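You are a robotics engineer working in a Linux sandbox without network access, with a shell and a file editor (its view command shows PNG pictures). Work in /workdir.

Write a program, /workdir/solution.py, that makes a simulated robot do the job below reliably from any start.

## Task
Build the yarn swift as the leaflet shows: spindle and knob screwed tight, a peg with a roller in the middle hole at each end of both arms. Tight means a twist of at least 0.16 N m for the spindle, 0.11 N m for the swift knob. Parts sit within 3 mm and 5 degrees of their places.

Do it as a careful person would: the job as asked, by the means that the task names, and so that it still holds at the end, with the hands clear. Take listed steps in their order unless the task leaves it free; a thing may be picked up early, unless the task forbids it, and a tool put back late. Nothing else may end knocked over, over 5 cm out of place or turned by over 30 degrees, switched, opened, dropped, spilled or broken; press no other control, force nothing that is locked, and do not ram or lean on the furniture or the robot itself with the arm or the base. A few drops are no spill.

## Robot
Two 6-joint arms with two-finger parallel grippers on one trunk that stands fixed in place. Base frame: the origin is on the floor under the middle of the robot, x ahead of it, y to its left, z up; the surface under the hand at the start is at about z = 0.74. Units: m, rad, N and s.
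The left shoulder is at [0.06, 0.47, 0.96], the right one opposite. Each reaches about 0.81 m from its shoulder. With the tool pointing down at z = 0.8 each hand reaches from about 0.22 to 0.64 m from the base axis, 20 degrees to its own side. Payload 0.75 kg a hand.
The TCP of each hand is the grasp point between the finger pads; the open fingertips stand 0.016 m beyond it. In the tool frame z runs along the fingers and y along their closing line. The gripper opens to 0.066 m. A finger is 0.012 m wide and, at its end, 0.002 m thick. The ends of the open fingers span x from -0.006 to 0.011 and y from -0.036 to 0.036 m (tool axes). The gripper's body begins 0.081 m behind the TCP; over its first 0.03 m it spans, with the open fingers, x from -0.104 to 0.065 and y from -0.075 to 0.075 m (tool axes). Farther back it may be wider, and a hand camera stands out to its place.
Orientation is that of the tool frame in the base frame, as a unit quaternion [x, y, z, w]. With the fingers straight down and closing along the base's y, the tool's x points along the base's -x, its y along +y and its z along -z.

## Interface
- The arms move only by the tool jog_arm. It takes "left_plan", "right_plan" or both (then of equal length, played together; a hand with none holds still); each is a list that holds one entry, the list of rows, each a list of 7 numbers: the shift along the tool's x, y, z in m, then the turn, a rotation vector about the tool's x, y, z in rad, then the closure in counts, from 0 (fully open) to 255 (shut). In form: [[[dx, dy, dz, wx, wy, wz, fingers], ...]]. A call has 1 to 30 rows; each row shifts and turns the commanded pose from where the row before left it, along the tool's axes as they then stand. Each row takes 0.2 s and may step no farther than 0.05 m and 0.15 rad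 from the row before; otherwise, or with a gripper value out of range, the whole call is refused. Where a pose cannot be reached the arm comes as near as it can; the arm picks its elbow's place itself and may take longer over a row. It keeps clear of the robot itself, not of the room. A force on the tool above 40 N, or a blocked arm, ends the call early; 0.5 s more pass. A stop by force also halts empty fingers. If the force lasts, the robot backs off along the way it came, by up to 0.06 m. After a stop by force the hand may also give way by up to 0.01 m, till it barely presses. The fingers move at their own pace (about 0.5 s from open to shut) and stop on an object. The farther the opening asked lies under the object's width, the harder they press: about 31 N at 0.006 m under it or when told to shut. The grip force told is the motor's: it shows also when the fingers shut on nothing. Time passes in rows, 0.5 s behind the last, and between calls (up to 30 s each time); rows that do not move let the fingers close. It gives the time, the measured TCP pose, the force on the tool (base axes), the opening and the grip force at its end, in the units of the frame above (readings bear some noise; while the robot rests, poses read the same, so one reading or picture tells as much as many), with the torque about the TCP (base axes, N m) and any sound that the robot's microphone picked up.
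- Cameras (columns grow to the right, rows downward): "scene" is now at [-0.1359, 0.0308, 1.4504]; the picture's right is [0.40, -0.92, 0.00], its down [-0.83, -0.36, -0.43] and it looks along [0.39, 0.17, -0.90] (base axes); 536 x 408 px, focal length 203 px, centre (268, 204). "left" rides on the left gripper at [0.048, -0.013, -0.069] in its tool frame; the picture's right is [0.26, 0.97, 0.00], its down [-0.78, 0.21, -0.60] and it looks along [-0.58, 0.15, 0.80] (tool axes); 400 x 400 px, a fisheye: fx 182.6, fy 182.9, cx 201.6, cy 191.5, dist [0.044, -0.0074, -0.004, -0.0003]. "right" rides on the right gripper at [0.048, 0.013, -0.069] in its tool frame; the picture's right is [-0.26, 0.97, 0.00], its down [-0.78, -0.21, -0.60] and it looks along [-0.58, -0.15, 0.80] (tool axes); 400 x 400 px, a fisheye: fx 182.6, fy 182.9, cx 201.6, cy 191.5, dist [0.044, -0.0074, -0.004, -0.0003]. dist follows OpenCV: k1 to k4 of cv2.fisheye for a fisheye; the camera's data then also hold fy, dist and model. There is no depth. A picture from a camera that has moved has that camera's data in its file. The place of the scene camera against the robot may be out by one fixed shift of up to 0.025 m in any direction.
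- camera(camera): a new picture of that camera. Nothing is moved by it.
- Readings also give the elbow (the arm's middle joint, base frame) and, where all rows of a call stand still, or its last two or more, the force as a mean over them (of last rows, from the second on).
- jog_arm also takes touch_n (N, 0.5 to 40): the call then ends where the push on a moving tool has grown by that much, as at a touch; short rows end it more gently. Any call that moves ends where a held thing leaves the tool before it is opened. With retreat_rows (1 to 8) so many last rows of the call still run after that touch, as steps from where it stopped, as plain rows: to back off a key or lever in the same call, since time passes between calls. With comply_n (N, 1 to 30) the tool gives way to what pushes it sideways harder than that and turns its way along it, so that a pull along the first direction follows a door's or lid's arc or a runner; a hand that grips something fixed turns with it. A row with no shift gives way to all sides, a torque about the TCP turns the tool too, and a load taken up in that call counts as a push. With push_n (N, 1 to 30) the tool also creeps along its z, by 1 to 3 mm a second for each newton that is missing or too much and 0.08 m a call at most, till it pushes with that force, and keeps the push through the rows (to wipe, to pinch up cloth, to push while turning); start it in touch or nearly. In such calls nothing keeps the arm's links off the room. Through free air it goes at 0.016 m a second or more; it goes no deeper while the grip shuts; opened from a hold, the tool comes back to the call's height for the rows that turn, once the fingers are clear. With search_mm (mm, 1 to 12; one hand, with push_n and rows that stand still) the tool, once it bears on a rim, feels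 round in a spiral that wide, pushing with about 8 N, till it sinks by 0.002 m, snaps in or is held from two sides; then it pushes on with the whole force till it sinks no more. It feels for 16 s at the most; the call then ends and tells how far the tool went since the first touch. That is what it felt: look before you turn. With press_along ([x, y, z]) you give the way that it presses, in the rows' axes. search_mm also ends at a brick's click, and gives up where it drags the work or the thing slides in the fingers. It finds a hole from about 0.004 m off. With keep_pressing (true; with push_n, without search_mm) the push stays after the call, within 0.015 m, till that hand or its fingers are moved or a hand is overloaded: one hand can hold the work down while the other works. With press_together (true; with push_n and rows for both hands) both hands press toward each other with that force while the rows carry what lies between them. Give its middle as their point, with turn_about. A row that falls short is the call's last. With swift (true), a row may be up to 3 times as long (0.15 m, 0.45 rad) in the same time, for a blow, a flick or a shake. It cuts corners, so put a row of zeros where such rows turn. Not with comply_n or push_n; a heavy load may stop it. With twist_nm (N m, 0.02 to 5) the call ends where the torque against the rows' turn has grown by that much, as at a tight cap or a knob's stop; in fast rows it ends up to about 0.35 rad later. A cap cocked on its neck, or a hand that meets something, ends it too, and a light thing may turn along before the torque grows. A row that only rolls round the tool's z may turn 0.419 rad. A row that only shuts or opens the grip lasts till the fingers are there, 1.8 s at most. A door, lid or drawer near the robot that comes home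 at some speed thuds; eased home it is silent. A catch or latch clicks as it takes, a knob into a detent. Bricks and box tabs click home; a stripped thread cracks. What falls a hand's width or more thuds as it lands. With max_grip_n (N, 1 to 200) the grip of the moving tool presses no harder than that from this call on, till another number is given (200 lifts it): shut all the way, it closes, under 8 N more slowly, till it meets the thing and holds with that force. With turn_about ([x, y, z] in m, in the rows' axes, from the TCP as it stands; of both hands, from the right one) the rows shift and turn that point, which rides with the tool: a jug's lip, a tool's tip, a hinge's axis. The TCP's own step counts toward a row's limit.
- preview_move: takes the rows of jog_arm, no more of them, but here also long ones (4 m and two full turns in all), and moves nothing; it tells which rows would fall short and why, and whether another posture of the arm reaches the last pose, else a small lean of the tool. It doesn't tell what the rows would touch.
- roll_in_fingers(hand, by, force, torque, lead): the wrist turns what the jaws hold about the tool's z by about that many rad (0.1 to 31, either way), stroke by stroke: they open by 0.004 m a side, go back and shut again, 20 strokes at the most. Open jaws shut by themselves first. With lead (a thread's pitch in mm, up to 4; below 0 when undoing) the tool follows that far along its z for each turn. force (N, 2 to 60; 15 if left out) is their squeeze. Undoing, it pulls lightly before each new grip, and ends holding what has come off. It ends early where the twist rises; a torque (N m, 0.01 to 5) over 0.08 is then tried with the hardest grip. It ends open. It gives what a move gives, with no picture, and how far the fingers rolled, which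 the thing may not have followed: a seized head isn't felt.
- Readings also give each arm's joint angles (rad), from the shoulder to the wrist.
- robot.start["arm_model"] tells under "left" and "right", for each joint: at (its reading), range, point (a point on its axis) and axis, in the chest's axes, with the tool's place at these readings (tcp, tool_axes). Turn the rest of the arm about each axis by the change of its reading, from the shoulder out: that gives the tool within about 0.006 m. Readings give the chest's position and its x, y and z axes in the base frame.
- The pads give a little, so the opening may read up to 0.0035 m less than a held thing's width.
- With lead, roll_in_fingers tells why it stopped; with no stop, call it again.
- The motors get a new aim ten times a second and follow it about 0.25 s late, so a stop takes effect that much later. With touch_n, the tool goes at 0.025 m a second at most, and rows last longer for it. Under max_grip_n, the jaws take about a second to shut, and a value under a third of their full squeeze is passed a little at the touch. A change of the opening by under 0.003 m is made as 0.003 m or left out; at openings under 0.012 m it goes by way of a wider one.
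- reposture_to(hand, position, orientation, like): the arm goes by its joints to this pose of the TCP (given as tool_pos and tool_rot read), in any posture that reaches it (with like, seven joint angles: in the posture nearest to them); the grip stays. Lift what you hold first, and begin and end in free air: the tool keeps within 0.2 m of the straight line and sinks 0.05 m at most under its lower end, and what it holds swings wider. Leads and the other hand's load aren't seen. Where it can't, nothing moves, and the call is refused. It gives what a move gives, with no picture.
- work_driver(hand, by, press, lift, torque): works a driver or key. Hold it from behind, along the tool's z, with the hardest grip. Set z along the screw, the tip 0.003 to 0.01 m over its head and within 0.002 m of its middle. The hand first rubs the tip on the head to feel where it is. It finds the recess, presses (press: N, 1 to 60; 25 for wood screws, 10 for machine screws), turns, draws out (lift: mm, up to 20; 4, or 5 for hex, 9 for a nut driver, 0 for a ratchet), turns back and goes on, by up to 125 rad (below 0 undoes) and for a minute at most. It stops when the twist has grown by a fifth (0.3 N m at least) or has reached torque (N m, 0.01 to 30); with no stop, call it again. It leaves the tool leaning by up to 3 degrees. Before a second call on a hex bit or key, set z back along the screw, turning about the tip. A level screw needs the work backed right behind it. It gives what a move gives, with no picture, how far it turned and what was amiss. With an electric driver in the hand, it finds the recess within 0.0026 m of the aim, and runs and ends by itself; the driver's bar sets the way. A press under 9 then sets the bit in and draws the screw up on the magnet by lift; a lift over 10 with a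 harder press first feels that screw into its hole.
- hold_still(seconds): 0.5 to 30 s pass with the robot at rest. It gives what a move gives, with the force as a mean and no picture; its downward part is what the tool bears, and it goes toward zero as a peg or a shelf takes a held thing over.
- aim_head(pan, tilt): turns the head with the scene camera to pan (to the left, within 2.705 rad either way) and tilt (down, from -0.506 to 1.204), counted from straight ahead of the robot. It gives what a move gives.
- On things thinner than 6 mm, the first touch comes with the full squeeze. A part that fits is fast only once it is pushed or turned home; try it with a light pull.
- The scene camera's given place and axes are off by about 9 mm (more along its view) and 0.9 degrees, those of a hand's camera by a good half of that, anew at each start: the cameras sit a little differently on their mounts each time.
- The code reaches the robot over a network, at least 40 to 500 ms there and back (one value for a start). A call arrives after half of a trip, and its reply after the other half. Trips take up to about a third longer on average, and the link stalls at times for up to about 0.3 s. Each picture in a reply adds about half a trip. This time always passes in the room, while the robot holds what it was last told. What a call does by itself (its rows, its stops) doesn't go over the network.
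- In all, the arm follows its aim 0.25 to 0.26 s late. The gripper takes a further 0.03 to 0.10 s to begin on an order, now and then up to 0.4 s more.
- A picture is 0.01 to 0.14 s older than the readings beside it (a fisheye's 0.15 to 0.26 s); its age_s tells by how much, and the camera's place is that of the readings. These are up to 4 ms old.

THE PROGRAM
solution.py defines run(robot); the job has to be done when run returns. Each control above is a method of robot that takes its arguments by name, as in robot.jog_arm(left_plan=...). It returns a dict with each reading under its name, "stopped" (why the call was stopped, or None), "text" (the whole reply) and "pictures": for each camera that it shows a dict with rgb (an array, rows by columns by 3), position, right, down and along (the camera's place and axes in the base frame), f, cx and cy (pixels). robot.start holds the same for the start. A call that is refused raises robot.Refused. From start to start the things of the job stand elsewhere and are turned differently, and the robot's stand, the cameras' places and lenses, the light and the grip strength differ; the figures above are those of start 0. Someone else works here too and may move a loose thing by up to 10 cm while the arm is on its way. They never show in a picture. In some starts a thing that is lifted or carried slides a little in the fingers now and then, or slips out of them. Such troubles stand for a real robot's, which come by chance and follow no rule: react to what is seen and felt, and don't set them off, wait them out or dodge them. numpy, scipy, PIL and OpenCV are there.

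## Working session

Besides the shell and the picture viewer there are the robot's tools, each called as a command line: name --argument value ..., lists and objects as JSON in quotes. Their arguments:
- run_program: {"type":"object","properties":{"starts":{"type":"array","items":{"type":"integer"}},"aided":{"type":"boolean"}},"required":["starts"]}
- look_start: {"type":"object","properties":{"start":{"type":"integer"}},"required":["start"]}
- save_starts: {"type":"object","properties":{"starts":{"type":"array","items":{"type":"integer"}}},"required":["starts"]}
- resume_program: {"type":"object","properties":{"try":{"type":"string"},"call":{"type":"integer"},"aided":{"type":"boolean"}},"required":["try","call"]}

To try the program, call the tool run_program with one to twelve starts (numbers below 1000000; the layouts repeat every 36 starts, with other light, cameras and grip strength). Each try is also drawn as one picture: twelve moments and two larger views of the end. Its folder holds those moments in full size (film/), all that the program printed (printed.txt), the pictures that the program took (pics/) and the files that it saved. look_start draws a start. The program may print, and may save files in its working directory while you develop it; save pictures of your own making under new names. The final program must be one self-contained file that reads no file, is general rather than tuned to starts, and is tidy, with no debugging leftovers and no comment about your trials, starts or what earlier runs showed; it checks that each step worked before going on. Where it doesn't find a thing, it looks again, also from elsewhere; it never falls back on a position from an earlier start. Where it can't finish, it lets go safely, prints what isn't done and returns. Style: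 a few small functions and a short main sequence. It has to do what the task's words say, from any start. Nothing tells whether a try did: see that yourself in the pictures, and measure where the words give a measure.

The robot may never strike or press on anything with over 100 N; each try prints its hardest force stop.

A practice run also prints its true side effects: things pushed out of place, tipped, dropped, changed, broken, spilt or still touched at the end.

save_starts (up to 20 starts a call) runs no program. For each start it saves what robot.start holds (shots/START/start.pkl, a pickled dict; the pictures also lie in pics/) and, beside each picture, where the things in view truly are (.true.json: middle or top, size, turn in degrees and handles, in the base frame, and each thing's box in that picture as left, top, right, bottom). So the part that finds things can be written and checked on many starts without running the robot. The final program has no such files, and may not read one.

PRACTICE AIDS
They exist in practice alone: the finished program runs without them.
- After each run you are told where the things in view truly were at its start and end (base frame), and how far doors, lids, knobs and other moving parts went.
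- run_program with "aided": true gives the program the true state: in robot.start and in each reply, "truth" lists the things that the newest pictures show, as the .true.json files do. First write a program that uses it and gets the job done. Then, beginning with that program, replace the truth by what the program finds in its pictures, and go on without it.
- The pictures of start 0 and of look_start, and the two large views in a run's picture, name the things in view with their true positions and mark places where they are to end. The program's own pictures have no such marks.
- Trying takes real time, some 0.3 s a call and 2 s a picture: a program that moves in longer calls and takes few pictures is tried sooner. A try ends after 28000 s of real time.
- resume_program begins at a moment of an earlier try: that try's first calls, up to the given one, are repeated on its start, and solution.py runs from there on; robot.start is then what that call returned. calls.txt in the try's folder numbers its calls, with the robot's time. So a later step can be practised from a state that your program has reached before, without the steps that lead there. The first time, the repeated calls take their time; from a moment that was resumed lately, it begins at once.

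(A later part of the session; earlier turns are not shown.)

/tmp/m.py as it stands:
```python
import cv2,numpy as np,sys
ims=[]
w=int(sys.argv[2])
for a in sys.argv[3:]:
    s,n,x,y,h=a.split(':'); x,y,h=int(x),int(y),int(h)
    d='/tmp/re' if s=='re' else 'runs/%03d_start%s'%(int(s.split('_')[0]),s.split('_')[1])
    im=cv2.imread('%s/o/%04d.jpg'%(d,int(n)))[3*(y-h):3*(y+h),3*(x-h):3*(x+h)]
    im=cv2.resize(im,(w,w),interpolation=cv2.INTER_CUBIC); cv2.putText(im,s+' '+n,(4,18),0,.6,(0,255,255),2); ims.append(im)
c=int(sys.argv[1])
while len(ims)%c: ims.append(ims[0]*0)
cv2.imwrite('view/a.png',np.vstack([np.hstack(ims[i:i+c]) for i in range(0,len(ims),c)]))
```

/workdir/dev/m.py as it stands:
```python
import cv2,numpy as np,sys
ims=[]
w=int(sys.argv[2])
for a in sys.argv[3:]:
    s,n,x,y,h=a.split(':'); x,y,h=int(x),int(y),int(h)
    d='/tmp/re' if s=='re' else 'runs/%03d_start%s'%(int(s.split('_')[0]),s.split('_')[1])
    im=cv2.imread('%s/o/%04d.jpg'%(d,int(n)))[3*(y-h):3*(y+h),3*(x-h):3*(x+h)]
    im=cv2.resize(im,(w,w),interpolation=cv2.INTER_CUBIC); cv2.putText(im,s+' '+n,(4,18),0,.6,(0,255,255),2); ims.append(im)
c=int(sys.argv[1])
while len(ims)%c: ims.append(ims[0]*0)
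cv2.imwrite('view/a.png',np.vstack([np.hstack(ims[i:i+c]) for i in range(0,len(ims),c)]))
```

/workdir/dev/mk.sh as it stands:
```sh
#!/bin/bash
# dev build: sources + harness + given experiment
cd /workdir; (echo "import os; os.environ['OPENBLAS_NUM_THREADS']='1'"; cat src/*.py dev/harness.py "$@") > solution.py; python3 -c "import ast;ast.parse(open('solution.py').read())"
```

```bash
cd /workdir && cat src/c_vision.py src/d_filter.py
```

```text
# ---------------------------------------------------------------- pictures

TINT = np.eye(3) - 1 / 6  # counts a change of hue twice as much as one of brightness
SHADOW = .82  # the table's brightness right beside a thing
HAND_SHADOW = .62  # the shade of any face between the fingers


class View:
    """A picture of a fisheye hand camera."""

    def __init__(self, picture, camera, hands):
        self.image = cv2.GaussianBlur(picture["rgb"].astype(np.float32), (0, 0), .6)
        self.camera, self.hands, self.white = camera, hands, 255
        self.focal = np.array([picture["f"], picture["fy"]])
        self.middle = np.array([picture["cx"], picture["cy"]])
        self.angles = np.linspace(0, 1.45, 500)
        self.radii = self.angles * np.polyval([*picture["dist"][::-1], 1], self.angles ** 2)

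    def project(self, points):
        p = apply(inv(self.camera.pose), points)
        r = np.hypot(p[..., 0], p[..., 1]) + 1e-12
        scale = np.interp(np.arctan2(r, p[..., 2]), self.angles, self.radii) / r
        return self.middle + self.focal * p[..., :2] * scale[..., None]

    def rays(self, pixels):
        p = (pixels - self.middle) / self.focal
        r = norm(p, axis=-1, keepdims=True) + 1e-12
        angle, pose = np.interp(r, self.radii, self.angles), self.camera.pose
        return pose[:3, 3], np.concatenate([np.sin(angle) * p / r, np.cos(angle)], -1) @ pose[:3, :3].T

    def on_plane(self, pixels, z):
        eye, rays = self.rays(pixels)
        return eye + rays * (z - eye[2]) / np.minimum(rays[..., 2:], -.01)

    def sample(self, pixels, image=None):
        image = self.image if image is None else image.astype(np.float32)
        return cv2.remap(image, pixels.astype(np.float32), None, cv2.INTER_LINEAR)

    def inside(self, pixels):
        return norm(pixels - self.middle, axis=-1) < 186

    def looks(self, colour):
        """How a colour comes out, without and with some glare on it."""
        return [np.minimum(colour + glare * np.array(COLOURS["white"][:3]) * colour[..., 1:2], self.white) for glare in (0, .16)]


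def resemblance(colours, colour, hue_leeway, light_leeway):
    """How much, from 0 to 1, these colours look like that one."""
    hue = norm(unit(colours) - unit(colour), axis=-1)
    light = np.log(norm(colours, axis=-1) / norm(colour) + 1e-3)
    return np.exp(-(hue / hue_leeway) ** 4 - (light / light_leeway) ** 4)


def bareness(colours):
    return resemblance(colours, np.full(3, SHADOW), .065, .7)


def enter(planes, eye, rays):
    """Where rays enter a convex body: whether, how far from the eye and through which face."""
    slope = planes[:, :3] @ rays.T
    reach = -(planes[:, :3] @ eye + planes[:, 3])[:, None] / (slope + 1e-15)
    front = np.where(slope < 0, reach, -9)
    near, far = front.max(0), np.where(slope < 0, 9, reach).min(0)
    return (near < far) & (far > 0), near, front


def cast(view, pixels, bodies):
    """What these pixels should show: depth, number of the body (-1: the table) and colour."""
    eye, rays = view.rays(pixels)
    depth, owner, colour = np.full(len(rays), 9.), np.full(len(rays), -1), np.ones_like(rays)
    shade, beyond_hole = np.ones(len(rays)), np.zeros(len(rays), bool)
    for number, body in enumerate(bodies):
        pose = body.pose
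        start, along = (eye - pose[:3, 3]) @ pose[:3, :3], rays @ pose[:3, :3]
        some = np.flatnonzero(enter(body.bounds, start, along)[0])
        for solid in body.solids[::-1]:  # its bores come first, and take their rays from the rest
            if not len(some):
                break
            if isinstance(solid, Bore):
                reach = (solid.ends[:, 2:] - start[2]) / along[some, 2]
                out, hit = norm(start + reach[..., None] * along[some] - solid.ends[:, None], axis=2) < solid.radius + .1 * MM
                hit &= along[some, 2] < 0
                near, up, tested, some = reach[0], np.ones(len(some)), some, some[~hit]
                if solid.through and body.parent is view.camera.parent:
                    beyond_hole[tested], hit = hit & out, hit & ~out
            else:
                hit, near, front = enter(solid.planes, start, along[some])
                up, tested = (solid.planes[:, :3] @ pose[2, :3])[front.argmax(0)].clip(-.4, 1), some
            hit &= (near < depth[tested]) & (near > 0)
            depth[tested[hit]], owner[tested[hit]], colour[tested[hit]] = near[hit], number, solid.colour[:3]
            shade[tested[hit]] = solid.colour[3] + (1 - solid.colour[3]) * up[hit]
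    from_hand = norm(eye + depth[:, None] * rays - view.camera.parent.pose[:3, 3], axis=1)
    shade += (HAND_SHADOW - shade) * np.interp(from_hand, (.018, .06), (.9, 0))
    shade[beyond_hole & (owner >= 0)] *= .45
    return depth, owner, np.minimum(colour * shade[:, None], view.white)


EDGE = np.dtype([("local", float, 3), ("point", float, 3), ("step", float, 3), ("owner", int), ("long", bool),
                 ("shiny", bool), ("pixel", float, 2), ("normal", float, 2), ("mean", float, 3),
                 ("contrast", float, 3), ("weight", float), ("crease", bool), ("sure", bool), ("vague", bool)])


def contours(body, number, eye):
    """The points on a body's rims and creases that face the eye."""
    pose, found = body.pose, []
    for solid in body.solids:
        points, steps, one, other = solid.edges.transpose(1, 0, 2)
        sight = (eye - pose[:3, 3]) @ pose[:3, :3] - points
        sees_one, sees_other = (sight * one).sum(1) > 0, (sight * other).sum(1) > 0
        keep = (sees_one != sees_other) | sees_one & ((one * other).sum(1) < .8)
        edges = np.zeros(keep.sum(), EDGE)
        edges["local"], edges["long"], edges["crease"] = points[keep], solid.long[keep], (sees_one & sees_other)[keep]
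        edges["point"], edges["step"] = apply(pose, points[keep]), steps[keep] @ pose[:3, :3].T
        edges["owner"], edges["shiny"] = number, solid.shiny
        found.append(edges)
    return np.concatenate(found)


def outline(view, bodies, others):
    """The edges of these bodies that the picture should show, with the contrast across each."""
    eye = view.camera.pose[:3, 3]
    edges = np.concatenate([contours(body, number, eye) for number, body in enumerate(bodies)])
    edges["pixel"] = view.project(edges["point"])
    tangent = view.project(edges["point"] + edges["step"]) - edges["pixel"]
    edges["normal"] = unit(tangent[:, ::-1] * [-1, 1])
    spaced = np.diff(np.cumsum(norm(tangent, axis=1).clip(0, 2)) // 2, prepend=0) > 0
    edges = edges[spaced & view.inside(edges["pixel"])]
    across = edges["pixel"] + np.array([0, .9, -.9, 2.3, -2.3])[:, None, None] * edges["normal"]
    free = (cast(view, np.vstack(across[[0, 3, 4]]), view.hands)[1].reshape(3, -1) < 0).all(0)
    edges, across = edges[free], across[:, free]
    depth, owner, colour = cast(view, np.vstack(across), [*bodies, *others, PLATE])
    colour[owner < 0] = SHADOW
    depth, owner, colour = depth.reshape(5, -1), owner.reshape(5, -1), colour.reshape(5, -1, 3)
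    edges["mean"] = colour[1:].mean(0)
    edges["contrast"] = (colour[1::2] - colour[2::2]).mean(0) / edges["mean"] @ TINT
    size = norm(edges["contrast"], axis=1)
    clutter = norm((colour[1:3] - colour[3:]) / edges["mean"] @ TINT, axis=2).sum(0)
    before_table = view.camera.world.table[tuple(cells(view.on_plane(edges["pixel"], TABLE)).T[::-1])]
    edges["vague"] = edges["shiny"] | (owner[3:] < 0).any(0) & ~before_table  # there, any contrast will do
    edges["weight"] = np.where(edges["vague"], .5, (size / .4).clip(0, 1) ** 2 * size / (size + 1.5 * clutter + 1e-6))
    distance = norm(edges["point"] - eye, axis=1)
    edges["sure"] = ~edges["shiny"] | (distance < .16)  # from afar, glints on steel blur its edges
    plain = (depth[0] > distance - .7 * MM) & ~(edges["shiny"] & edges["crease"])
    return edges[plain & (owner[1:3] == edges["owner"]).any(0) & (edges["weight"] > .15)]


def likeness(edges, difference):
    """How strongly, and how well (0 to 1), colour differences across edges agree with those expected."""
    seen = difference / edges["mean"] @ TINT
    size = np.sqrt(np.einsum("...k,...k", seen, seen)) + 1e-6
    strength = np.where(edges["vague"], size, np.einsum("...k,...k", seen, unit(edges["contrast"])))
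    enough = np.where(edges["vague"], .25, .5 * norm(edges["contrast"], axis=1))
    return strength, (strength / enough).clip(0, 1) * (strength / size) ** 2


def match(view, edges, pixels, reach):
    """Looks across each edge for its place in the picture; gives those places and how good they are."""
    offsets = np.arange(-reach - 1.5, reach + 1.6, .5)
    profile = view.sample(pixels + offsets[:, None, None] * edges["normal"])
    strength, good = likeness(edges, profile[4:] - profile[:-4])
    before, here, after, offsets = strength[:-2], strength[1:-1], strength[2:], offsets[3:-3]
    good = good[1:-1] * (here >= before) * (here > after)
    merit = good * np.exp(-.5 * (offsets[:, None] / reach) ** 2) * (1 + .1 * here.clip(0, 2))
    best = merit.argmax(0), np.arange(len(edges))
    fine = .25 * ((before - after) / np.minimum(before - 2 * here + after, -1e-6))[best].clip(-1, 1)
    return pixels + (offsets[best[0]] + fine)[:, None] * edges["normal"], good[best] * (good[best] > .2)


def search(view, edges, guesses):
    """Anneals random guesses (body, guess, step) toward the steps that lay the edges best on the picture."""
    def moved(some, steps):
        steps = steps[some["owner"]].swapaxes(0, 1)
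        return view.project(some["point"] + steps[..., :3] + np.cross(steps[..., 3:], some["point"]))

    some = np.concatenate([kind[::len(kind) // 50 + 1] for kind in (edges[edges["long"]], edges[~edges["long"]])])
    doubt = np.std(moved(some, guesses[:, :50]) - some["pixel"])
    best, scale, count = np.zeros_like(guesses[:, :1]), 1., guesses.shape[1]
    while doubt * scale > 1.2:
        guesses = np.roll(guesses, 7, axis=1)
        steps = np.concatenate([best, best[:, np.arange(count) % best.shape[1]] + scale * guesses], 1)
        pixels, width = moved(some, steps), np.clip(doubt * scale / 2.5, 1.5, 4) * some["normal"]
        good = likeness(some, view.sample(pixels + width) - view.sample(pixels - width))[1]
        merit = good @ some["weight"] / some["weight"].sum()
        merit -= .006 * ((pixels - some["pixel"]) ** 2).mean((1, 2)) / doubt ** 2
        best, scale = steps[:, np.argsort(-merit)[:12]], scale * .5
    return moved(edges, best[:, :1])[0]


def slopes(view, edges):
    """How far each edge moves along its normal, in pixels, for a step about the origin."""
    pixels = view.project(edges["point"] + np.vstack([np.zeros(3), 1e-5 * np.eye(3)])[:, None])
    slope = ((pixels[1:] - pixels[0]) * edges["normal"]).sum(2).T / 1e-5
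    return pixels[0], np.c_[slope, np.cross(edges["point"], slope)]


def share_found(body, edges, found):
    """The share of a body's outline that was found; the least one, where single kinds of edges could mislead."""
    weight = edges["weight"] * edges["sure"] * ~edges["crease"]
    sorts = [edges["long"], ~edges["long"], edges["shiny"] & body.missing] * (not isinstance(body.parent, Body))
    sorts = [weight * sort for sort in sorts if weight @ sort > 10] or [weight]
    return min(sort @ (found * (1 + .5 * edges["shiny"])) / max(sort.sum(), 1e-6) for sort in sorts)


# ---------------------------------------------------------------- the filter

ON_TABLE = spread(1, 1, .02, .01, .01, 1)


class Node:
    """A pose, relative to a parent, that the filter estimates."""

    def __init__(self, world, parent, local, doubt):
        self.world, self.parent, self.local = world, parent, local
        self.block = slice(len(world.cov), len(world.cov) + len(doubt))
        world.cov = np.pad(world.cov, (0, len(doubt)))
        world.cov[self.block, self.block] = np.diag(doubt ** 2)
        world.nodes.append(self)

    @property
    def pose(self):
        return self.parent.pose @ self.local if self.parent else self.local

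    def corrected(self, local, step):
        return nudge(local, step)

    def lever(self):
        """The step of this pose, about the origin, for a change of each of the filter's numbers."""
        lever = self.parent.lever() if self.parent else np.zeros((6, len(self.world.cov)))
        lever[:, self.block] = about(self.pose[:3, 3], self.parent.pose[:3, :3] if self.parent else np.eye(3))
        return lever


class Part(Node, Body):
    """A thing on the table (no parent), in a hand or in the swift."""

    def __init__(self, world, kind):
        Node.__init__(self, world, None, np.eye(4), ON_TABLE)
        Body.__init__(self, SHAPES[kind])
        self.kind, self.known, self.missing, self.loose, self.handled = kind, False, True, False, False
        self.seat, self.built_in, self.shown, self.found, self.votes, self.mishaps = None, False, 0., 0., 0., 0

    @property
    def centre(self):
        return apply(self.pose, (self.low + self.high) / 2)

    def put(self, parent, pose, doubt, pivot=None):
        """Forgets the old estimate and starts from this pose in the base frame."""
        self.parent, self.local, self.known = parent, inv(parent.pose) @ pose if parent else pose, True
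        self.world.cov[self.block] = self.world.cov[:, self.block] = 0
        self.loosen(doubt, pivot)

    def build_in(self, height):
        """Takes the part to be centred and level on its parent from now on."""
        local = frame(height * Z) @ turned(Z, heading(self.local[:3, 0]))
        self.put(self.parent, self.parent.pose @ local, spread(.2, .2, .1, .1, .1, 1.5))
        self.built_in = True

    def loosen(self, doubt, pivot=None):
        """Allows for a shift of this size, and a turn about the pivot, in the parent's axes."""
        lever = np.eye(6) if pivot is None else about(pivot - self.local[:3, 3])
        self.world.cov[self.block, self.block] += lever * doubt ** 2 @ lever.T
        self.loose = True

    def tie_to(self, camera):
        """Makes a place that was read off a picture share the errors of that camera."""
        lever, sight = inv(about(self.pose[:3, 3])) @ camera.lever(), self.centre - camera.pose[:3, 3]
        lever[:3] -= np.outer(sight / sight[2], lever[2])
        lever[3:5] = 0
        mixing = np.eye(len(self.world.cov))
        mixing[self.block] += lever
        self.world.cov = mixing @ self.world.cov @ mixing.T

    def turn_round(self):
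        """Counts a symmetric part's ends the other way round."""
        self.local = self.local @ turned(Z, np.pi)
        for child in self.world.parts:
            if child.parent is self:
                child.local = turned(Z, np.pi) @ child.local

    def lineage(self):
        """This part and those that carry it, down to the one on the table or in a hand."""
        return [self] + (self.parent.lineage() if isinstance(self.parent, Part) else [])

    def family(self):
        return [self] + [part for child in self.world.parts if child.parent is self for part in child.family()]


class Fixture(Body):
    """Solids that ride on a hand."""

    def __init__(self, arm, solids):
        super().__init__(solids)
        self.parent, self.lever = arm, arm.lever

    @property
    def pose(self):
        return self.parent.pose


class World:
    """All estimated poses and their covariance."""

    def __init__(self):
        self.nodes, self.cov, self.random = [], np.zeros((0, 0)), np.random.default_rng(0)
        self.parts = [Part(self, kind) for kind in [*SHAPES, *[PEG, ROLLER] * 3]]
        self.arms, self.bare, self.backdrop, self.table = [], 0, TABLE, np.ones(GRID, bool)

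    def known(self, but=()):
        return [part for part in self.parts if part.known and part not in but]

    def all(self, kind):
        return [part for part in self.parts if part.kind == kind]

    def memory(self):
        return self.cov.copy(), [vars(node).copy() for node in self.nodes]

    def recall(self, memory):
        self.cov = memory[0].copy()
        for node, state in zip(self.nodes, memory[1]):
            vars(node).update(state)

    def fit(self, view, bodies, needed=.35):
        """Corrects the estimate by the outlines of these bodies; gives those that the picture confirms."""
        before, others = [node.local for node in self.nodes], self.known(but=bodies)
        levers = np.array([body.lever() for body in bodies]) - view.camera.lever()
        change, trusted = np.zeros(len(self.cov)), np.ones(len(bodies), bool)

        def residuals():
            poses = np.array([body.pose for body in bodies])[edges["owner"]]
            edges["point"] = np.einsum("nij,nj->ni", poses[:, :3, :3], edges["local"]) + poses[:, :3, 3]
            pixels, slope = slopes(view, edges)
            return ((places - pixels) * edges["normal"]).sum(1), slope

        def solve(slack):
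            miss, slope = residuals()
            weight = good * edges["weight"] * edges["sure"] / (1 + (miss / slack) ** 2) / .8 ** 2
            information, pull = np.zeros_like(self.cov), np.zeros_like(change)
            for number in np.flatnonzero(trusted):
                own = edges["owner"] == number
                weighed = levers[number].T @ (slope[own].T * weight[own])
                information += weighed @ slope[own] @ levers[number]
                pull += weighed @ miss[own]
            cov = np.linalg.solve(np.eye(len(change)) + self.cov @ information, self.cov)
            change[:] = cov @ (pull + information @ change)
            for node, local in zip(self.nodes, before):
                node.local = node.corrected(local, change[node.block])
            return (cov + cov.T) / 2

        edges = outline(view, bodies, others)
        for body in bodies:
            body.shown = body.found = 0.0
        if len(edges) < 8:
            return []
        values, vectors = np.linalg.eigh(self.cov)
        draws = vectors * np.sqrt(values.clip(0)) @ self.random.standard_normal((len(values), 500))
        start = search(view, edges, 1.3 * (levers @ draws).swapaxes(1, 2))
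        for reach in (4, 3, 2):
            if reach < 4 and len(again := outline(view, bodies, others)) >= 8:
                edges, start = again, again["pixel"]
            places, good = match(view, edges, start, reach)
            solve(99 if reach == 4 else reach / 3)
            solve(reach / 4)
        found = (abs(residuals()[0]) < 1) * (good / .6).clip(0, 1)
        for number, body in enumerate(bodies):
            own = edges["owner"] == number
            body.shown = edges["weight"][own] @ edges["sure"][own]
            body.found = share_found(body, edges[own], found[own])
            trusted[number] = body.shown > 8 and body.found > needed
        self.cov = solve(.5)
        note(view, edges, found)  #dev
        return list(itertools.compress(bodies, trusted))

    def follow(self, view):
        """Fits the parts that should lie still, then one by one those that may have moved."""
        groups = {None: []}
        for part in sorted(self.known(), key=lambda part: len(part.lineage())):
            groups.setdefault(next((other for other in part.lineage() if other.loose), None), []).append(part)
        seen = [part for group in groups.values() if group for part in self.fit(view, group)]
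        for part in seen:
            part.loosen(.08 * ON_TABLE)
            part.loose = part.missing = False
        for part in self.known(but=seen):
            plain = part.shown > 25 and norm(gap(view.camera.pose, part.pose)[:2]) < .25
            vouched = part.kind != RACK and any(member.found > .5 for member in part.family())
            part.missing |= plain and part.found < .25 and part.parent is None and not vouched
        return seen
```

View /workdir/view/a.png

```text
read_image /workdir/view/a.png failed: ret.returncode=1, ret.stderr=b'convert: the picture is 4500x1500 pixels; each side may be at most 4096\n'
```

```bash
cd /workdir && python3 dev/m.py 3 600 41_121:69:200:200:200 41_133:76:200:200:200 40_137:109:200:200:200 41_121:62:200:200:200 41_121:73:200:200:200; grep -n "NOT SEEN" runs/041_start121/*.txt | head -3
```

```text
runs/041_start121/log.txt:104:[69 155] NOT SEEN swift base 299.576 [0.0, 0.0, 0.0]
runs/041_start121/log.txt:118:[76 170] NOT SEEN cross foot 235.895 [0.0, 0.0, 0.0]
```

View /workdir/view/a.png

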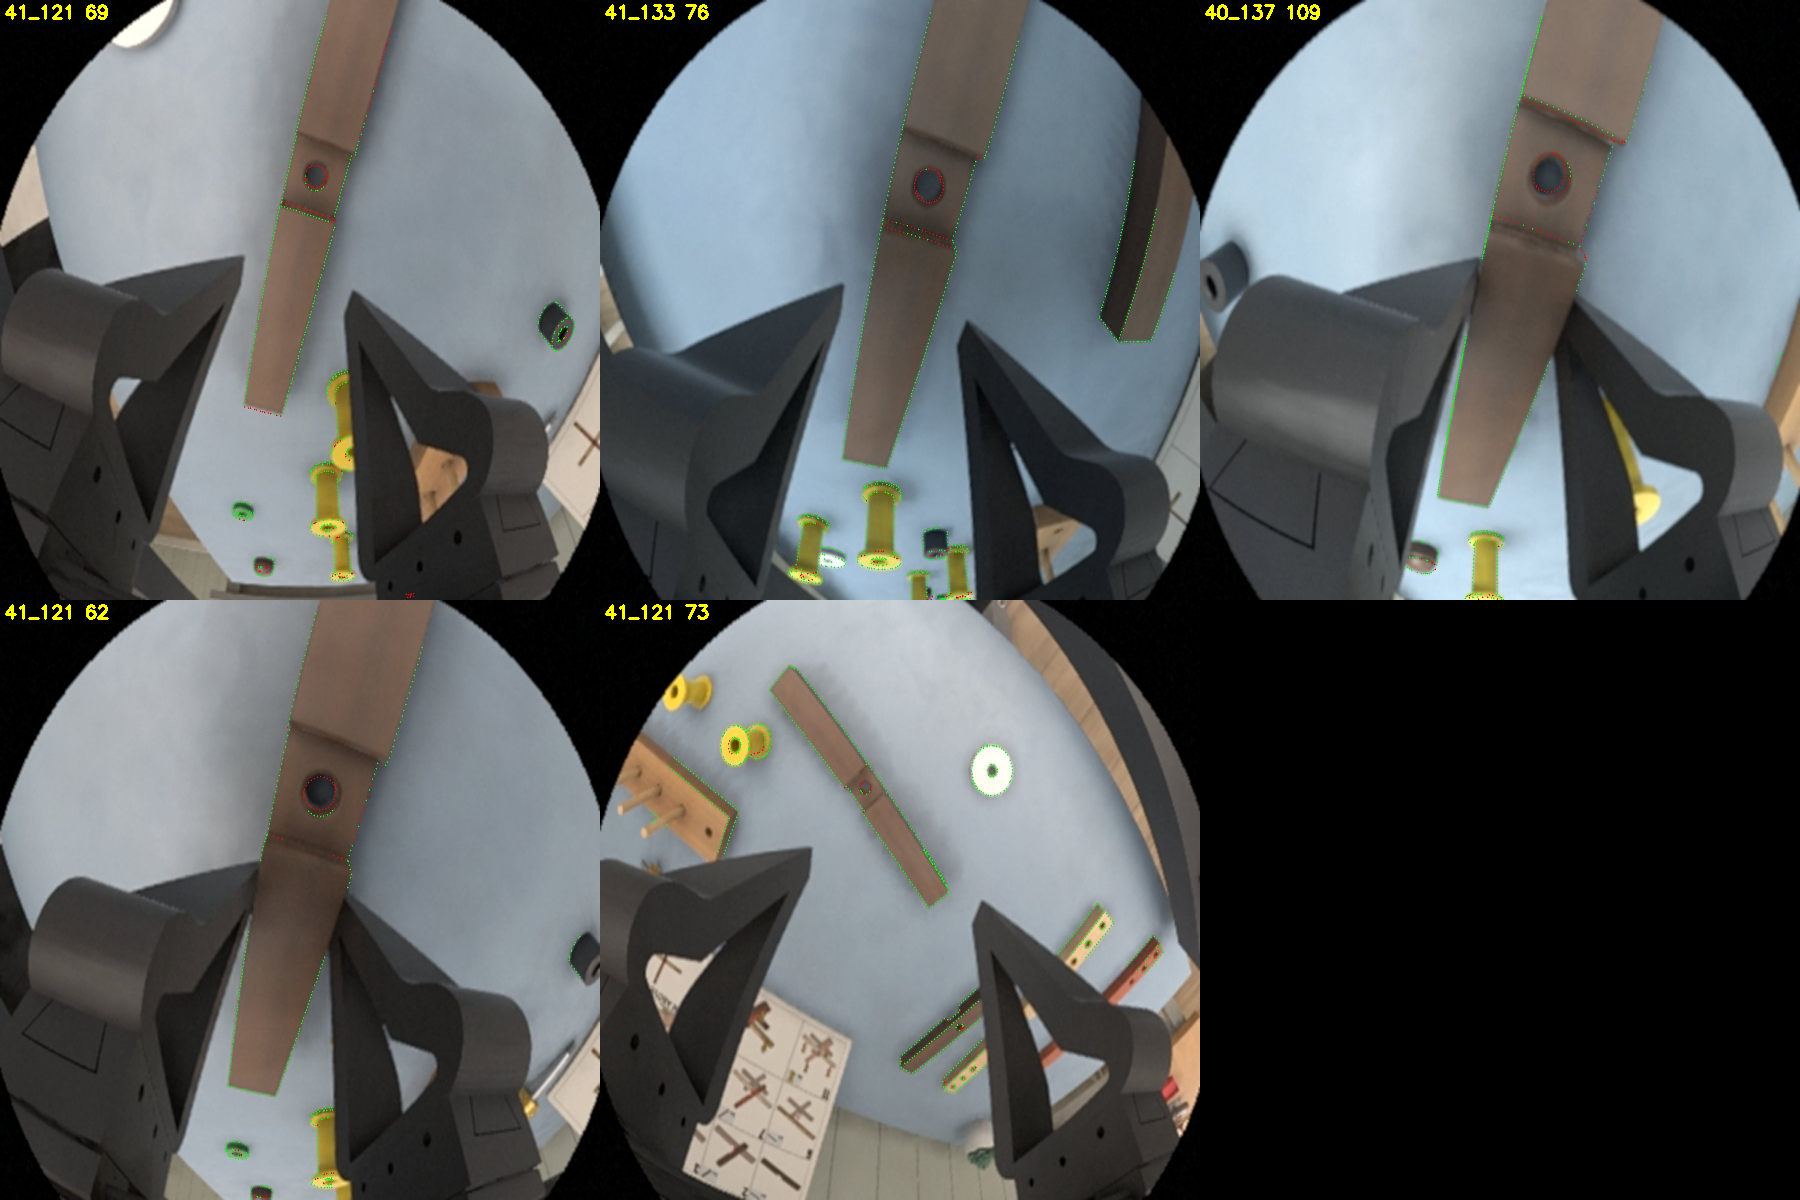

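```bash
cd /workdir && cat src/e_arm.py src/f_plan.py
```

```text
# ---------------------------------------------------------------- the arms

LOWEST = np.array([-3.0, -1.78, .36, -1.9, .12, -2.95])
HIGHEST = np.array([3.0, 1.20, 2.75, 1.9, 2.15, 2.95])
LAG = np.array([4.5, 0, 7, 3, 3, 5]) * 1e-3  # rad by which friction keeps each joint short of its aim
LIFT_LAG = np.array([0, .024, 0, 0, 0, 0])  # and so much more for each metre of reach
RUN_UP = np.array([24, 40, 30, 24, 26, 32]) * 1e-3  # rad that bring each joint to a steady slide
STIFFNESS = np.array([170, 200, 220, 30, 80, 30])  # N m / rad
WOBBLE = spread(1.2, 1.2, .8, .25, .25, .6)  # the part of the tool's error that changes from pose to pose
WIDE, EMPTY = .066, .004


def shoulder(side):
    return np.array([.06, .47 * side, .96])


def forward(side, joints):
    """The tool's pose, and its step for a turn of each joint."""
    links = ((0, 0, 0), (.0595, 0, .3), (0, 0, .3), (0, 0, 0), (0, 0, 0), (0, 0, .1998))
    T, axes, pivots = frame(shoulder(side)), [], []
    for angle, axis, link in zip(np.moveaxis(joints, -1, 0), (-side * Z, Y, Y, -side * Z, Y, -side * Z), links):
        T = T @ turned(axis, angle)
        axes.append(T[..., :3, :3] @ axis)
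        pivots.append(T[..., :3, 3])
        T = T @ frame(link)
    return T, np.moveaxis(np.concatenate([np.cross(axes, T[..., :3, 3] - np.array(pivots)), axes], -1), 0, -1)


def backward(side, T, elbow=0.):
    """The joint angles for a pose of the tool, drawn in as far as it takes to keep the elbow bent by so much."""
    x, y, z = np.moveaxis(T[..., :3, 3] - .1998 * T[..., :3, 2] - shoulder(side), -1, 0)
    upper, crook = np.hypot(.0595, .3), np.arctan2(.0595, .3)
    bend = np.arccos(np.clip((x * x + y * y + z * z - upper ** 2 - .09) / (.6 * upper), -1, 1)).clip(elbow - crook)
    swing = np.arctan2(y, x)
    lean = np.arctan2(np.hypot(x, y), z) - np.arctan2(.3 * np.sin(bend), upper + .3 * np.cos(bend))
    M = np.moveaxis(turned(Y, -lean - bend) @ turned(Z, -swing) @ T, (-2, -1), (0, 1))
    return np.stack([-side * swing, lean - crook, bend + crook, -side * np.arctan2(M[1, 2], M[0, 2]),
                     np.arccos(np.clip(M[2, 2], -1, 1)), -side * np.arctan2(M[2, 1], -M[2, 0])], -1)


def leeway(joints):
    """How far the nearest joint is from its limit."""
    return np.minimum(joints - LOWEST, HIGHEST - joints).min(-1)


class Arm(Node):
    """One arm with its camera. Its pose is the true one: the reading plus the estimated errors.

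    These are the wobble (6), the joints' offsets (6) and sag (3), and the shoulder's shift (3).
    """

    def __init__(self, world, robot, name):
        super().__init__(world, None, np.zeros(18), np.r_[WOBBLE, .02, .015, .015, .05, .03, .03, [.02] * 3, [.005] * 3])
        self.robot, self.name, self.side = robot, name, 1 if name == "left" else -1
        self.take_in(robot.start)
        self.aim, self.closure, self.push, self.looked_at = self.reading, 0, 0, self.joints
        self.aim_known, self.sag, self.lead = False, np.array([0, -.007, -.011, 0, 0, 0]), np.zeros(6)
        picture = robot.start["pictures"][name]
        axes = Rotation.from_matrix(np.array([picture[key] for key in ("right", "down", "along")]).T).as_matrix()
        mount = inv(self.reading) @ frame(picture["position"], axes)
        self.camera = Node(world, self, mount, spread(4, 4, 5, .3, .3, .3))
        self.table_colour = np.array([130., 148, 162])
        world.arms.append(self)

    def errors(self, joints):
        steps = forward(self.side, joints)[1]
        same = np.broadcast_to(np.eye(6), steps.shape)
        return np.concatenate([same, steps, (steps * steps[..., 2:3, :])[..., [1, 2, 4]], same[..., :3]], -1)

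    @property
    def load(self):
        return next((part for part in self.world.parts if part.parent is self), None)

    @property
    def other(self):
        return next(arm for arm in self.world.arms if arm is not self)

    @property
    def pose(self):
        return nudge(self.reading, self.effect @ self.local)

    def corrected(self, local, step):
        return local + step

    def lever(self):
        lever = np.zeros((6, len(self.world.cov)))
        lever[:, self.block] = about(self.pose[:3, 3]) @ self.effect
        return lever

    def pose_at(self, joints):
        return nudge(forward(self.side, joints)[0], self.errors(joints) @ self.local)

    def joints_for(self, pose, elbow=0.):
        """The joint readings at which the tool truly has this pose, whether or not the joints go so far."""
        joints = backward(self.side, pose, elbow)
        for _ in range(2):
            joints = backward(self.side, nudge(pose, -self.errors(joints) @ self.local), elbow)
        return joints

    def take_in(self, reply):
        turn = Rotation.from_quat(reply[self.name + "_tool_rot"]).as_matrix()
        self.reading = frame(reply[self.name + "_tool_pos"], turn)
        self.joints = backward(self.side, self.reading)
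        self.effect = self.errors(self.joints)
        self.opening = reply[self.name + "_grip_width"]
        self.force, self.twist = np.array(reply[self.name + "_contact_force"]), reply[self.name + "_ft_torque"][2]
        return reply

    def send(self, aims):
        """Commands these poses, a row each, and keeps track of where the robot is aiming."""
        for first in range(0, len(aims), 30):
            poses = [self.aim, *aims[first:first + 30]]
            rows = [[*gap(np.eye(4), inv(a) @ b).tolist(), self.closure] for a, b in zip(poses, poses[1:])]
            reply = self.take_in(self.robot.jog_arm(**{self.name + "_plan": [rows]}))
            self.aim = poses[-1]
            if reply["stopped"] or "out of reach" in reply["text"] or norm(gap(self.aim, self.reading)[:3]) > .07:
                self.aim, self.aim_known = self.reading, False
                raise Trouble(reply["stopped"] or "the hand fell short of its aim")
            if self.load and self.opening < EMPTY:
                raise Trouble(f"the {self.load.kind} has slipped out")

    def regain_aim(self):
        """Tells the robot, in free air, to aim just where it is thought to."""
        if not self.aim_known:
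            joints = self.joints.clip(LOWEST + .15, HIGHEST - .1)
            pose = forward(self.side, joints)[0]
            try:
                self.take_in(self.robot.reposture_to(
                    hand=self.name, position=pose[:3, 3].tolist(), like=np.insert(joints, 2, 0).tolist(),
                    orientation=Rotation.from_matrix(pose[:3, :3]).as_quat().tolist()))
            except self.robot.Refused as refusal:
                raise Trouble(refusal) from None
            self.aim, self.aim_known = pose, True

    def run(self, way, push=0., trust=0.):
        """Goes through these joint angles, aiming off by what sag, friction and a downward push will take.

        Trust is the share of the remaining miss that is put down to sag.
        """
        aims, levers = [self.aim], -forward(self.side, way)[1][:, 2]
        for row, (last, joints, lever) in enumerate(zip([self.joints, *way], way, levers), 1):
            bent = lever * np.interp(row, (0, 3 if push else 1), (self.push, push)) / STIFFNESS
            self.lead = np.clip(self.lead + 2 * (joints - last), -LAG - 2 * LIFT_LAG * lever, LAG)
            self.lead[1] *= push <= 0
            aim = np.clip(joints + self.sag + self.lead + bent, LOWEST, HIGHEST)
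            aims += list(between(aims[-1], forward(self.side, aim)[0], .048))
        self.push = push
        self.send(aims[1:])
        self.sag += trust * np.clip(way[-1] - self.joints, -.02, .02)

    def line(self, pose, pace=.02, trust=0.):
        """Moves straight to a pose, by at most pace a row."""
        self.run(self.joints_for(between(self.pose, pose, pace)), trust=trust)

    def approach(self, pose, trust):
        """Comes down on a pose in free air, always in the same way, and learns from what is amiss."""
        joints, above = self.joints_for(raised(pose, [0, .005]))
        run_up = RUN_UP * np.where([0, 0, 1, 0, 1, 0], np.sign(above - joints), [1, -1, 0, -1, 0, 1])
        self.run(joints + np.outer([1, 1, .8, .6, .45, .3, .15, 0], run_up), trust=trust)
        say('approach', mm(gap(pose, self.pose)))  #dev

    def grip(self, opening):
        before, self.closure = self.closure, int(np.clip(round(255 * (1 - opening / WIDE)), 0, 255))
        if self.closure != before:
            self.send([self.aim])

    def steady_twist(self):
        return np.mean([self.twist] + [self.robot.hold_still(seconds=.5)[self.name + "_ft_torque"][2] for _ in range(3)])

    def picture(self):
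        """Takes a picture and scales its colours to those of the table."""
        kept = np.exp(-.02 - norm(self.joints - self.looked_at) / .8)
        wobble, cov = slice(self.block.start, self.block.start + 6), self.world.cov
        self.local, self.looked_at = self.local * np.r_[[kept] * 6, [1] * 12], self.joints
        cov[wobble] *= kept
        cov[:, wobble] *= kept
        cov[wobble, wobble] += np.diag((1 - kept ** 2) * WOBBLE ** 2 + spread(0, 0, 0, .1, .1, .4) ** 2)
        hands = [Fixture(arm, fingers(arm.opening) + knuckles(arm.opening) + [PALM] * (arm is not self)) for arm in self.world.arms]
        view = View(self.robot.camera(camera=self.name)["pictures"][self.name], self.camera, hands)
        pixels = np.mgrid[10:400:12, 10:300:12].reshape(2, -1).T
        x, y, _ = view.on_plane(pixels, TABLE).T
        bare = view.inside(pixels) & (.2 < x) & (x < .65) & (-.35 < y) & (y < .85)
        colours = view.sample(pixels[None])[0]
        bare &= cast(view, pixels, [PLATE, *hands, *self.world.known()])[1] < 0
        bare &= resemblance(colours, self.table_colour, .08, 1.5) > .5
        if bare.sum() > 20:
            self.table_colour = np.median(colours[bare], 0)
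        view.image, view.white = view.image / self.table_colour.astype(np.float32), view.white / self.table_colour
        return view

    def find_camera(self):
        """Finds how the camera sits on the hand from the outlines of the fingers."""
        for opening in (WIDE, .04, .02):
            self.grip(opening)
            view = self.picture()
            view.hands = [Fixture(self, knuckles(self.opening) + [box((-60, 20), (-99, 99), (-70, -42), "finger", step=999)])]
            self.world.fit(view, [Fixture(self, fingers(self.opening))], needed=.25)
        self.grip(WIDE)


# ---------------------------------------------------------------- room to move

CELL, CORNER, GRID = 2 * MM, np.array([-.1, -.9]), (1050, 550)
DOWN = turned(Y, np.pi)


def cells(points):
    return ((points[..., :2] - CORNER) / CELL).round().astype(int).clip(0, np.array(GRID[::-1]) - 1)


def disc(radius):
    return cv2.getStructuringElement(cv2.MORPH_ELLIPSE, (2 * round(radius / CELL) + 1,) * 2)


def heights_of(bodies):
    """A map of how high these bodies stand."""
    heights = np.full(GRID, TABLE, np.float32)
    solids = [apply(body.pose, solid.corners) for body in bodies for solid in body.solids]
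    for corners in sorted(solids, key=lambda corners: corners[:, 2].max()):
        cv2.fillConvexPoly(heights, cv2.convexHull(cells(corners).astype(np.int32)), corners[:, 2].max())
    return heights


class Relief:
    """The heights of all that stands in the way of a hand."""

    def __init__(self, world, but=(), more=()):
        self.widened = {0: np.maximum(world.backdrop, heights_of([PLATE, MOUNTS, *world.known(but), *more]))}

    def room(self, points, margin):
        """How far the lowest of these points is above all that stands within the margin."""
        if margin not in self.widened:
            self.widened[margin] = cv2.dilate(self.widened[0], disc(margin))
        column, row = np.moveaxis(cells(points), -1, 0)
        return (points[..., 2] - self.widened[margin][row, column]).min(-1)

    def bare_under(self, body, poses, margin):
        """Whether the table is free under a body in each of these poses."""
        points = apply(poses, lattice(body.low, body.high, .02))
        return self.room(points * (1, 1, 0) + (TABLE + MM) * Z, margin) > 0


def lattice(low, high, spacing):
    counts = np.ceil(np.subtract(high, low) / spacing).astype(int) + 1
    return np.array(list(itertools.product(*map(np.linspace, low, high, counts))))


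def finger_points(opening):
    ends = np.array([solid.corners for solid in fingers(opening)]).reshape(2, 2, 2, 2, 3)
    along, across = np.array([0, .06, .13, .2, .3, .42, .55, .7, .85, 1, 1.15]), np.linspace(0, 1, 5)
    return np.einsum("ai,bj,faybk->fyijk", [1 - along, along], [1 - across, across], ends).reshape(-1, 3)


HOUSING = np.vstack([lattice((-104, -75, -81), (65, 75, -81), 22), lattice((-104, -75, -150), (65, 75, -115), 45),
                     lattice((35, -28, -66), (62, 28, -66), 28), lattice((-45, -45, -240), (45, 45, -190), 45)]) * MM


def way_to(arm, goal, obstacles=()):
    """Joint angles that take the hand up, over all that is in the way, and down to a pose; none if it is blocked."""
    load, start = arm.load, arm.pose
    relief = Relief(arm.world, load.family() if load else (), obstacles)
    points = np.vstack([HOUSING, finger_points(arm.opening)[::4]])
    if load:
        points = np.vstack([points, apply(load.local, lattice(load.low, load.high, .03))])
    elbow = np.clip(min(arm.joints[2], arm.joints_for(goal)[2]), LOWEST[2], .7)
    unsure = any(part.missing for part in arm.world.parts)
    for level, bow in itertools.product(np.arange(.9 if unsure else .78, 1.1, .02), (0, -.06, .06, -.12)):
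        tops = [raised(pose, max(0, level - pose[2, 3])) for pose in (start, goal)]
        first, last = arm.joints_for(np.array(tops), elbow).clip(LOWEST, HIGHEST)
        middle = backward(arm.side, frame(bow * X) @ forward(arm.side, (first + last) / 2)[0], elbow)
        share = np.linspace(0, 1, int(max(abs(last - first).max() / .12, norm(gap(*tops)[:3]) / .03)) + 2)[:, None]
        across = (first + share * (last - first) + share * (1 - share) * (4 * middle - 2 * (first + last))).clip(LOWEST, HIGHEST)
        if relief.room(apply(arm.pose_at(across), points), .02).min() > .018:
            up, down = (arm.joints_for(between(*ends, .025), elbow) for ends in ((start, tops[0]), (tops[1], goal)))
            return np.vstack([up, across[1:], down]).clip(LOWEST, HIGHEST)
    return []


def travel(arm, goal):
    if not len(way := way_to(arm, goal)):
        raise Trouble("no free way for the hand")
    arm.run(way)


# ---------------------------------------------------------------- choosing grasps

# Where the pads take a part (along its length, and height), how far the fingertips go beyond, and its width there.
HOLDS = {kind: np.array(hold) * MM for kind, hold in {
    **dict.fromkeys(BARS, (33, 10, 5, 28)), SPINDLE: (0, 26, 6, 28), SLEEVE: (0, 10, 6, 26), THRUST: (0, 5, 4, 44),
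    WASHER: (0, 5, 4, 26), KNOB: (0, 9, 6, 34), PEG: (0, 58, 7, 10), ROLLER: (0, 49, 9, 32),
    RACK: (0, 18, 8, 60)}.items()}
TIP = np.array([3.5, 0, 16.9]) * MM
PITCHES = np.array([0, *[sign * angle for angle in (10, 20, 28, 35, 45, 55, 65, 78, 90, 102, 115, 125, 135, 150, 165)
                         for sign in (1, -1)], 180]) * DEG
NEVER = 1e3


def twins(part, pose):
    """The poses in which the part looks and fits the same."""
    if part.kind in OBLONG:
        return pose @ turned(Z, [0, np.pi] if part.kind in BARS else [0])
    level = np.arctan2(pose[2, 1], pose[2, 0]) if abs(pose[2, 2]) < .7 else 0
    poses = pose @ turned(Z, level + np.arange(24) * 15 * DEG)
    return poses if part.kind in (SPINDLE, KNOB) else np.vstack([poses, poses @ raised(DOWN, part.high[2])])


def tool_on(part, poses, pitch):
    """The tool's poses for holding a part, drawn back so that the fingertips clear the table."""
    along, height, bite, width = HOLDS[part.kind]
    tools = poses @ frame((along, 0, height)) @ turned(Y, pitch) @ DOWN @ frame(bite * Z - TIP)
    tips = np.vstack([solid.corners[:4] for solid in fingers(width + 10 * MM)])
    low = (TABLE + MM - apply(tools, tips)[..., 2].min(-1)) / np.maximum(-tools[..., 2, 2], .1)
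    return tools @ frame(np.multiply.outer(low.clip(0, bite), -Z))


def strain(arm, tools, opening, relief):
    """How awkward these poses of the tool are: tilted, near a joint's limit or close to things."""
    cost, some = np.full(tools.shape[:-2], NEVER), tools[..., 2, 2] < -.3
    some[some] = leeway(backward(arm.side, tools[some])) > -.1
    if some.any():
        joints = arm.joints_for(tools[some])
        lifted = arm.joints_for(raised(tools[some], .09))
        free = np.min([leeway(joints), (joints[:, 2] - LOWEST[2]) / 2.5, (lifted[:, 2] - LOWEST[2]) / 2 + .04], 0)
        cost[some] = (2 * np.arccos(-tools[some, 2, 2].clip(-1, 1)) ** 2 + .03 * joints[:, 5] ** 2
                      + np.interp(free, (.02, .07, .3), (5, 1, 0), left=NEVER))
    tips = finger_points(opening)
    for points, beside, below, price in ((tips, 0, -3, NEVER), (HOUSING, 4, 0, NEVER), (tips, 2, 0, 4), (HOUSING, 10, 4, 4),
                                         (tips, 6, 0, .6), (HOUSING, 20, 12, .6), (tips, 10, 0, .3)):
        some = cost < NEVER
        cost[some] += price * (relief.room(apply(tools[some], points), beside * MM) < below * MM)
    return cost


def holds(part, pose, relief):
    """The strain of holding a part in this pose, for each arm, pitch of the fingers and twin pose."""
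    tools = tool_on(part, twins(part, pose), PITCHES[:, None])
    hard_to_see = np.interp(PITCHES / DEG, (-102, -90, -20, 10, 90, 102), (2, 0, 0, .5, .5, 2)) * (part.kind in (PEG, ROLLER))
    return np.array([strain(arm, tools, HOLDS[part.kind][3] + 14 * MM, relief) for arm in part.world.arms]) + hard_to_see[:, None]


def resting(part, spot, yaw=0., lying=False):
    """The pose of a part that stands or lies on the table with its middle over this spot."""
    pose = turned(Z, yaw) @ turned(Y, (98 if part.kind == SPINDLE else 90) * DEG * lying)
    corners = apply(pose, np.vstack([solid.corners for solid in part.solids]))
    return frame([*(spot[:2] - apply(pose, (part.low + part.high) / 2)[:2]), TABLE - corners[:, 2].min()]) @ pose


def free_places(part, relief, middle, count, yaw=0., lying=False):
    """Poses of a part on bare table, well apart, near this middle and if possible with room around."""
    spots = lattice((.24, -.45), (.58, .85), .012)
    poses = frame(np.c_[spots, np.zeros(len(spots))]) @ resting(part, np.zeros(2), yaw, lying)
    cost, found = norm((spots - middle[:2]) * [.6, 1], axis=1), []
    for margin, price in ((.01, NEVER), (.02, .06), (.035, .04)):
        cost[cost < NEVER] += price * ~relief.bare_under(part, poses[cost < NEVER], margin)
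    while len(found) < count and cost.min() < NEVER:
        found.append(poses[cost.argmin()])
        cost[norm(spots - spots[cost.argmin()], axis=1) < .06] = NEVER
    return found


def stopovers(part, relief):
    """Poses on the table in which a part could be set down and taken anew."""
    stands = part.kind not in (SPINDLE, PEG)
    lies = part.kind not in OBLONG and (part.pose[2, 2] < .7 or not stands)
    stops = []
    for middle in np.array([(.32, 0), (.36, .45), (.36, -.25)]):
        stops += free_places(part, relief, middle, stands * (4 if middle[1] else 7))
        for yaw in np.arange(8 if lies or part.kind in OBLONG else 0) * np.pi / 4:
            stops += free_places(part, relief, middle, 2, yaw, lies)
    return stops


def route(part, goal, without=()):
    """The easiest way to bring a part to a goal, if need be setting it down to change hand or grasp.

    Gives the strain and the first leg: the arm, the tool's pose on the part and where to set it down (None: the goal).
    """
    world = part.world
    relief = Relief(world, but=[*part.family(), *without])
    first, last = holds(part, part.pose, relief), holds(part, goal, relief).min(2)
    first += world.random.random(first.shape) * max(part.mishaps - 1, 0)  # what keeps failing is tried another way
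    stops = [None] + (stopovers(part, relief) if (first.min(2) + last).min() > 2 else [])
    ends = [last] + [holds(part, stop, relief).min(2) + .7 for stop in stops[1:]]
    ends = np.array(ends)
    onward = np.r_[0, [NEVER] * (len(ends) - 1)]
    for _ in range(2):
        onward = np.minimum(onward, ((ends[:, None] + ends).min((2, 3)) + onward).min(1))
    total = first + (ends + onward[:, None, None])[..., None]
    stop, arm, pitch, twin = np.unravel_index(total.argmin(), total.shape)
    grasp = inv(part.pose) @ tool_on(part, twins(part, part.pose)[twin], PITCHES[pitch])
    say('route', part.kind, total.min(), 'stop', stop, world.arms[arm].name, 'pitch', PITCHES[pitch] / DEG)  #dev
    return total.min(), world.arms[arm], grasp, stops[stop]
```

```bash
cd /workdir && bash dev/mk.sh && tail -30 solution.py
```

```text
def picture(self):
    os.makedirs('c',exist_ok=True)
    with open('c/%04d.pkl'%DEV.n,'wb') as f: Pick(f,1).dump(self.world)
    return _picture(self)
def follow(self,view):
    DEV.notes=[]; t=time.process_time(); r=_follow(self,view); report(self); say('  wobble',mm(view.camera.parent.local[:6]),'cpu',time.process_time()-t); return r
Arm.picture,World.follow=picture,follow
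class Enough(BaseException): pass
DEV.bad=0; DEV.limit=12
def say(*a):
    _say(*a); DEV.bad+={'TROUBLE':1,'MISSING':.15,'RETRY':.4}.get(a[0] if isinstance(a[0],str) else '',0)
    if DEV.bad>DEV.limit: DEV.bad=0; raise Enough('too much trouble')

def all_truth(): return DEV.truth if isinstance(DEV.truth,list) else sum(DEV.truth.values(),[])
def near_truth(p): return [(t['name'][:3],t['centre'],t['tilt']) if t['name']==PEG else t['tilt'] for t in all_truth() if t['name'] in(BASE,PALE) or t['name']==PEG and norm(t['centre'][:2]-p[:2])<.05]
def resume(robot,path):
    world=restore('/workdir/runs/'+path,robot)
    for A in world.arms: A.take_in(robot.start)
    return world
def run(robot):
    robot=Logged(robot); t0=time.time(); DEV.share=1
    if RESUME: world=resume(robot,RESUME)
    else: world=World(); Arm(world,robot,'left'); Arm(world,robot,'right')
    try:
        for step in STEPS[FIRST:LAST]:
            say('STEP',step.__name__,'real %.0f'%(time.time()-t0)); step(world); robot.camera(camera='scene'); checkpoint(world,'after '+step.__name__)
        stand_clear(world); robot.camera(camera='scene'); say('FINISHED','real %.0f'%(time.time()-t0))
    except (Exception,Enough) as e:
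        say('FAILED',traceback.format_exc()[-900:] if not isinstance(e,(Trouble,DeadEnd,Enough)) else e); print('FAILED',e)
RESUME,FIRST,LAST=None,0,None
```

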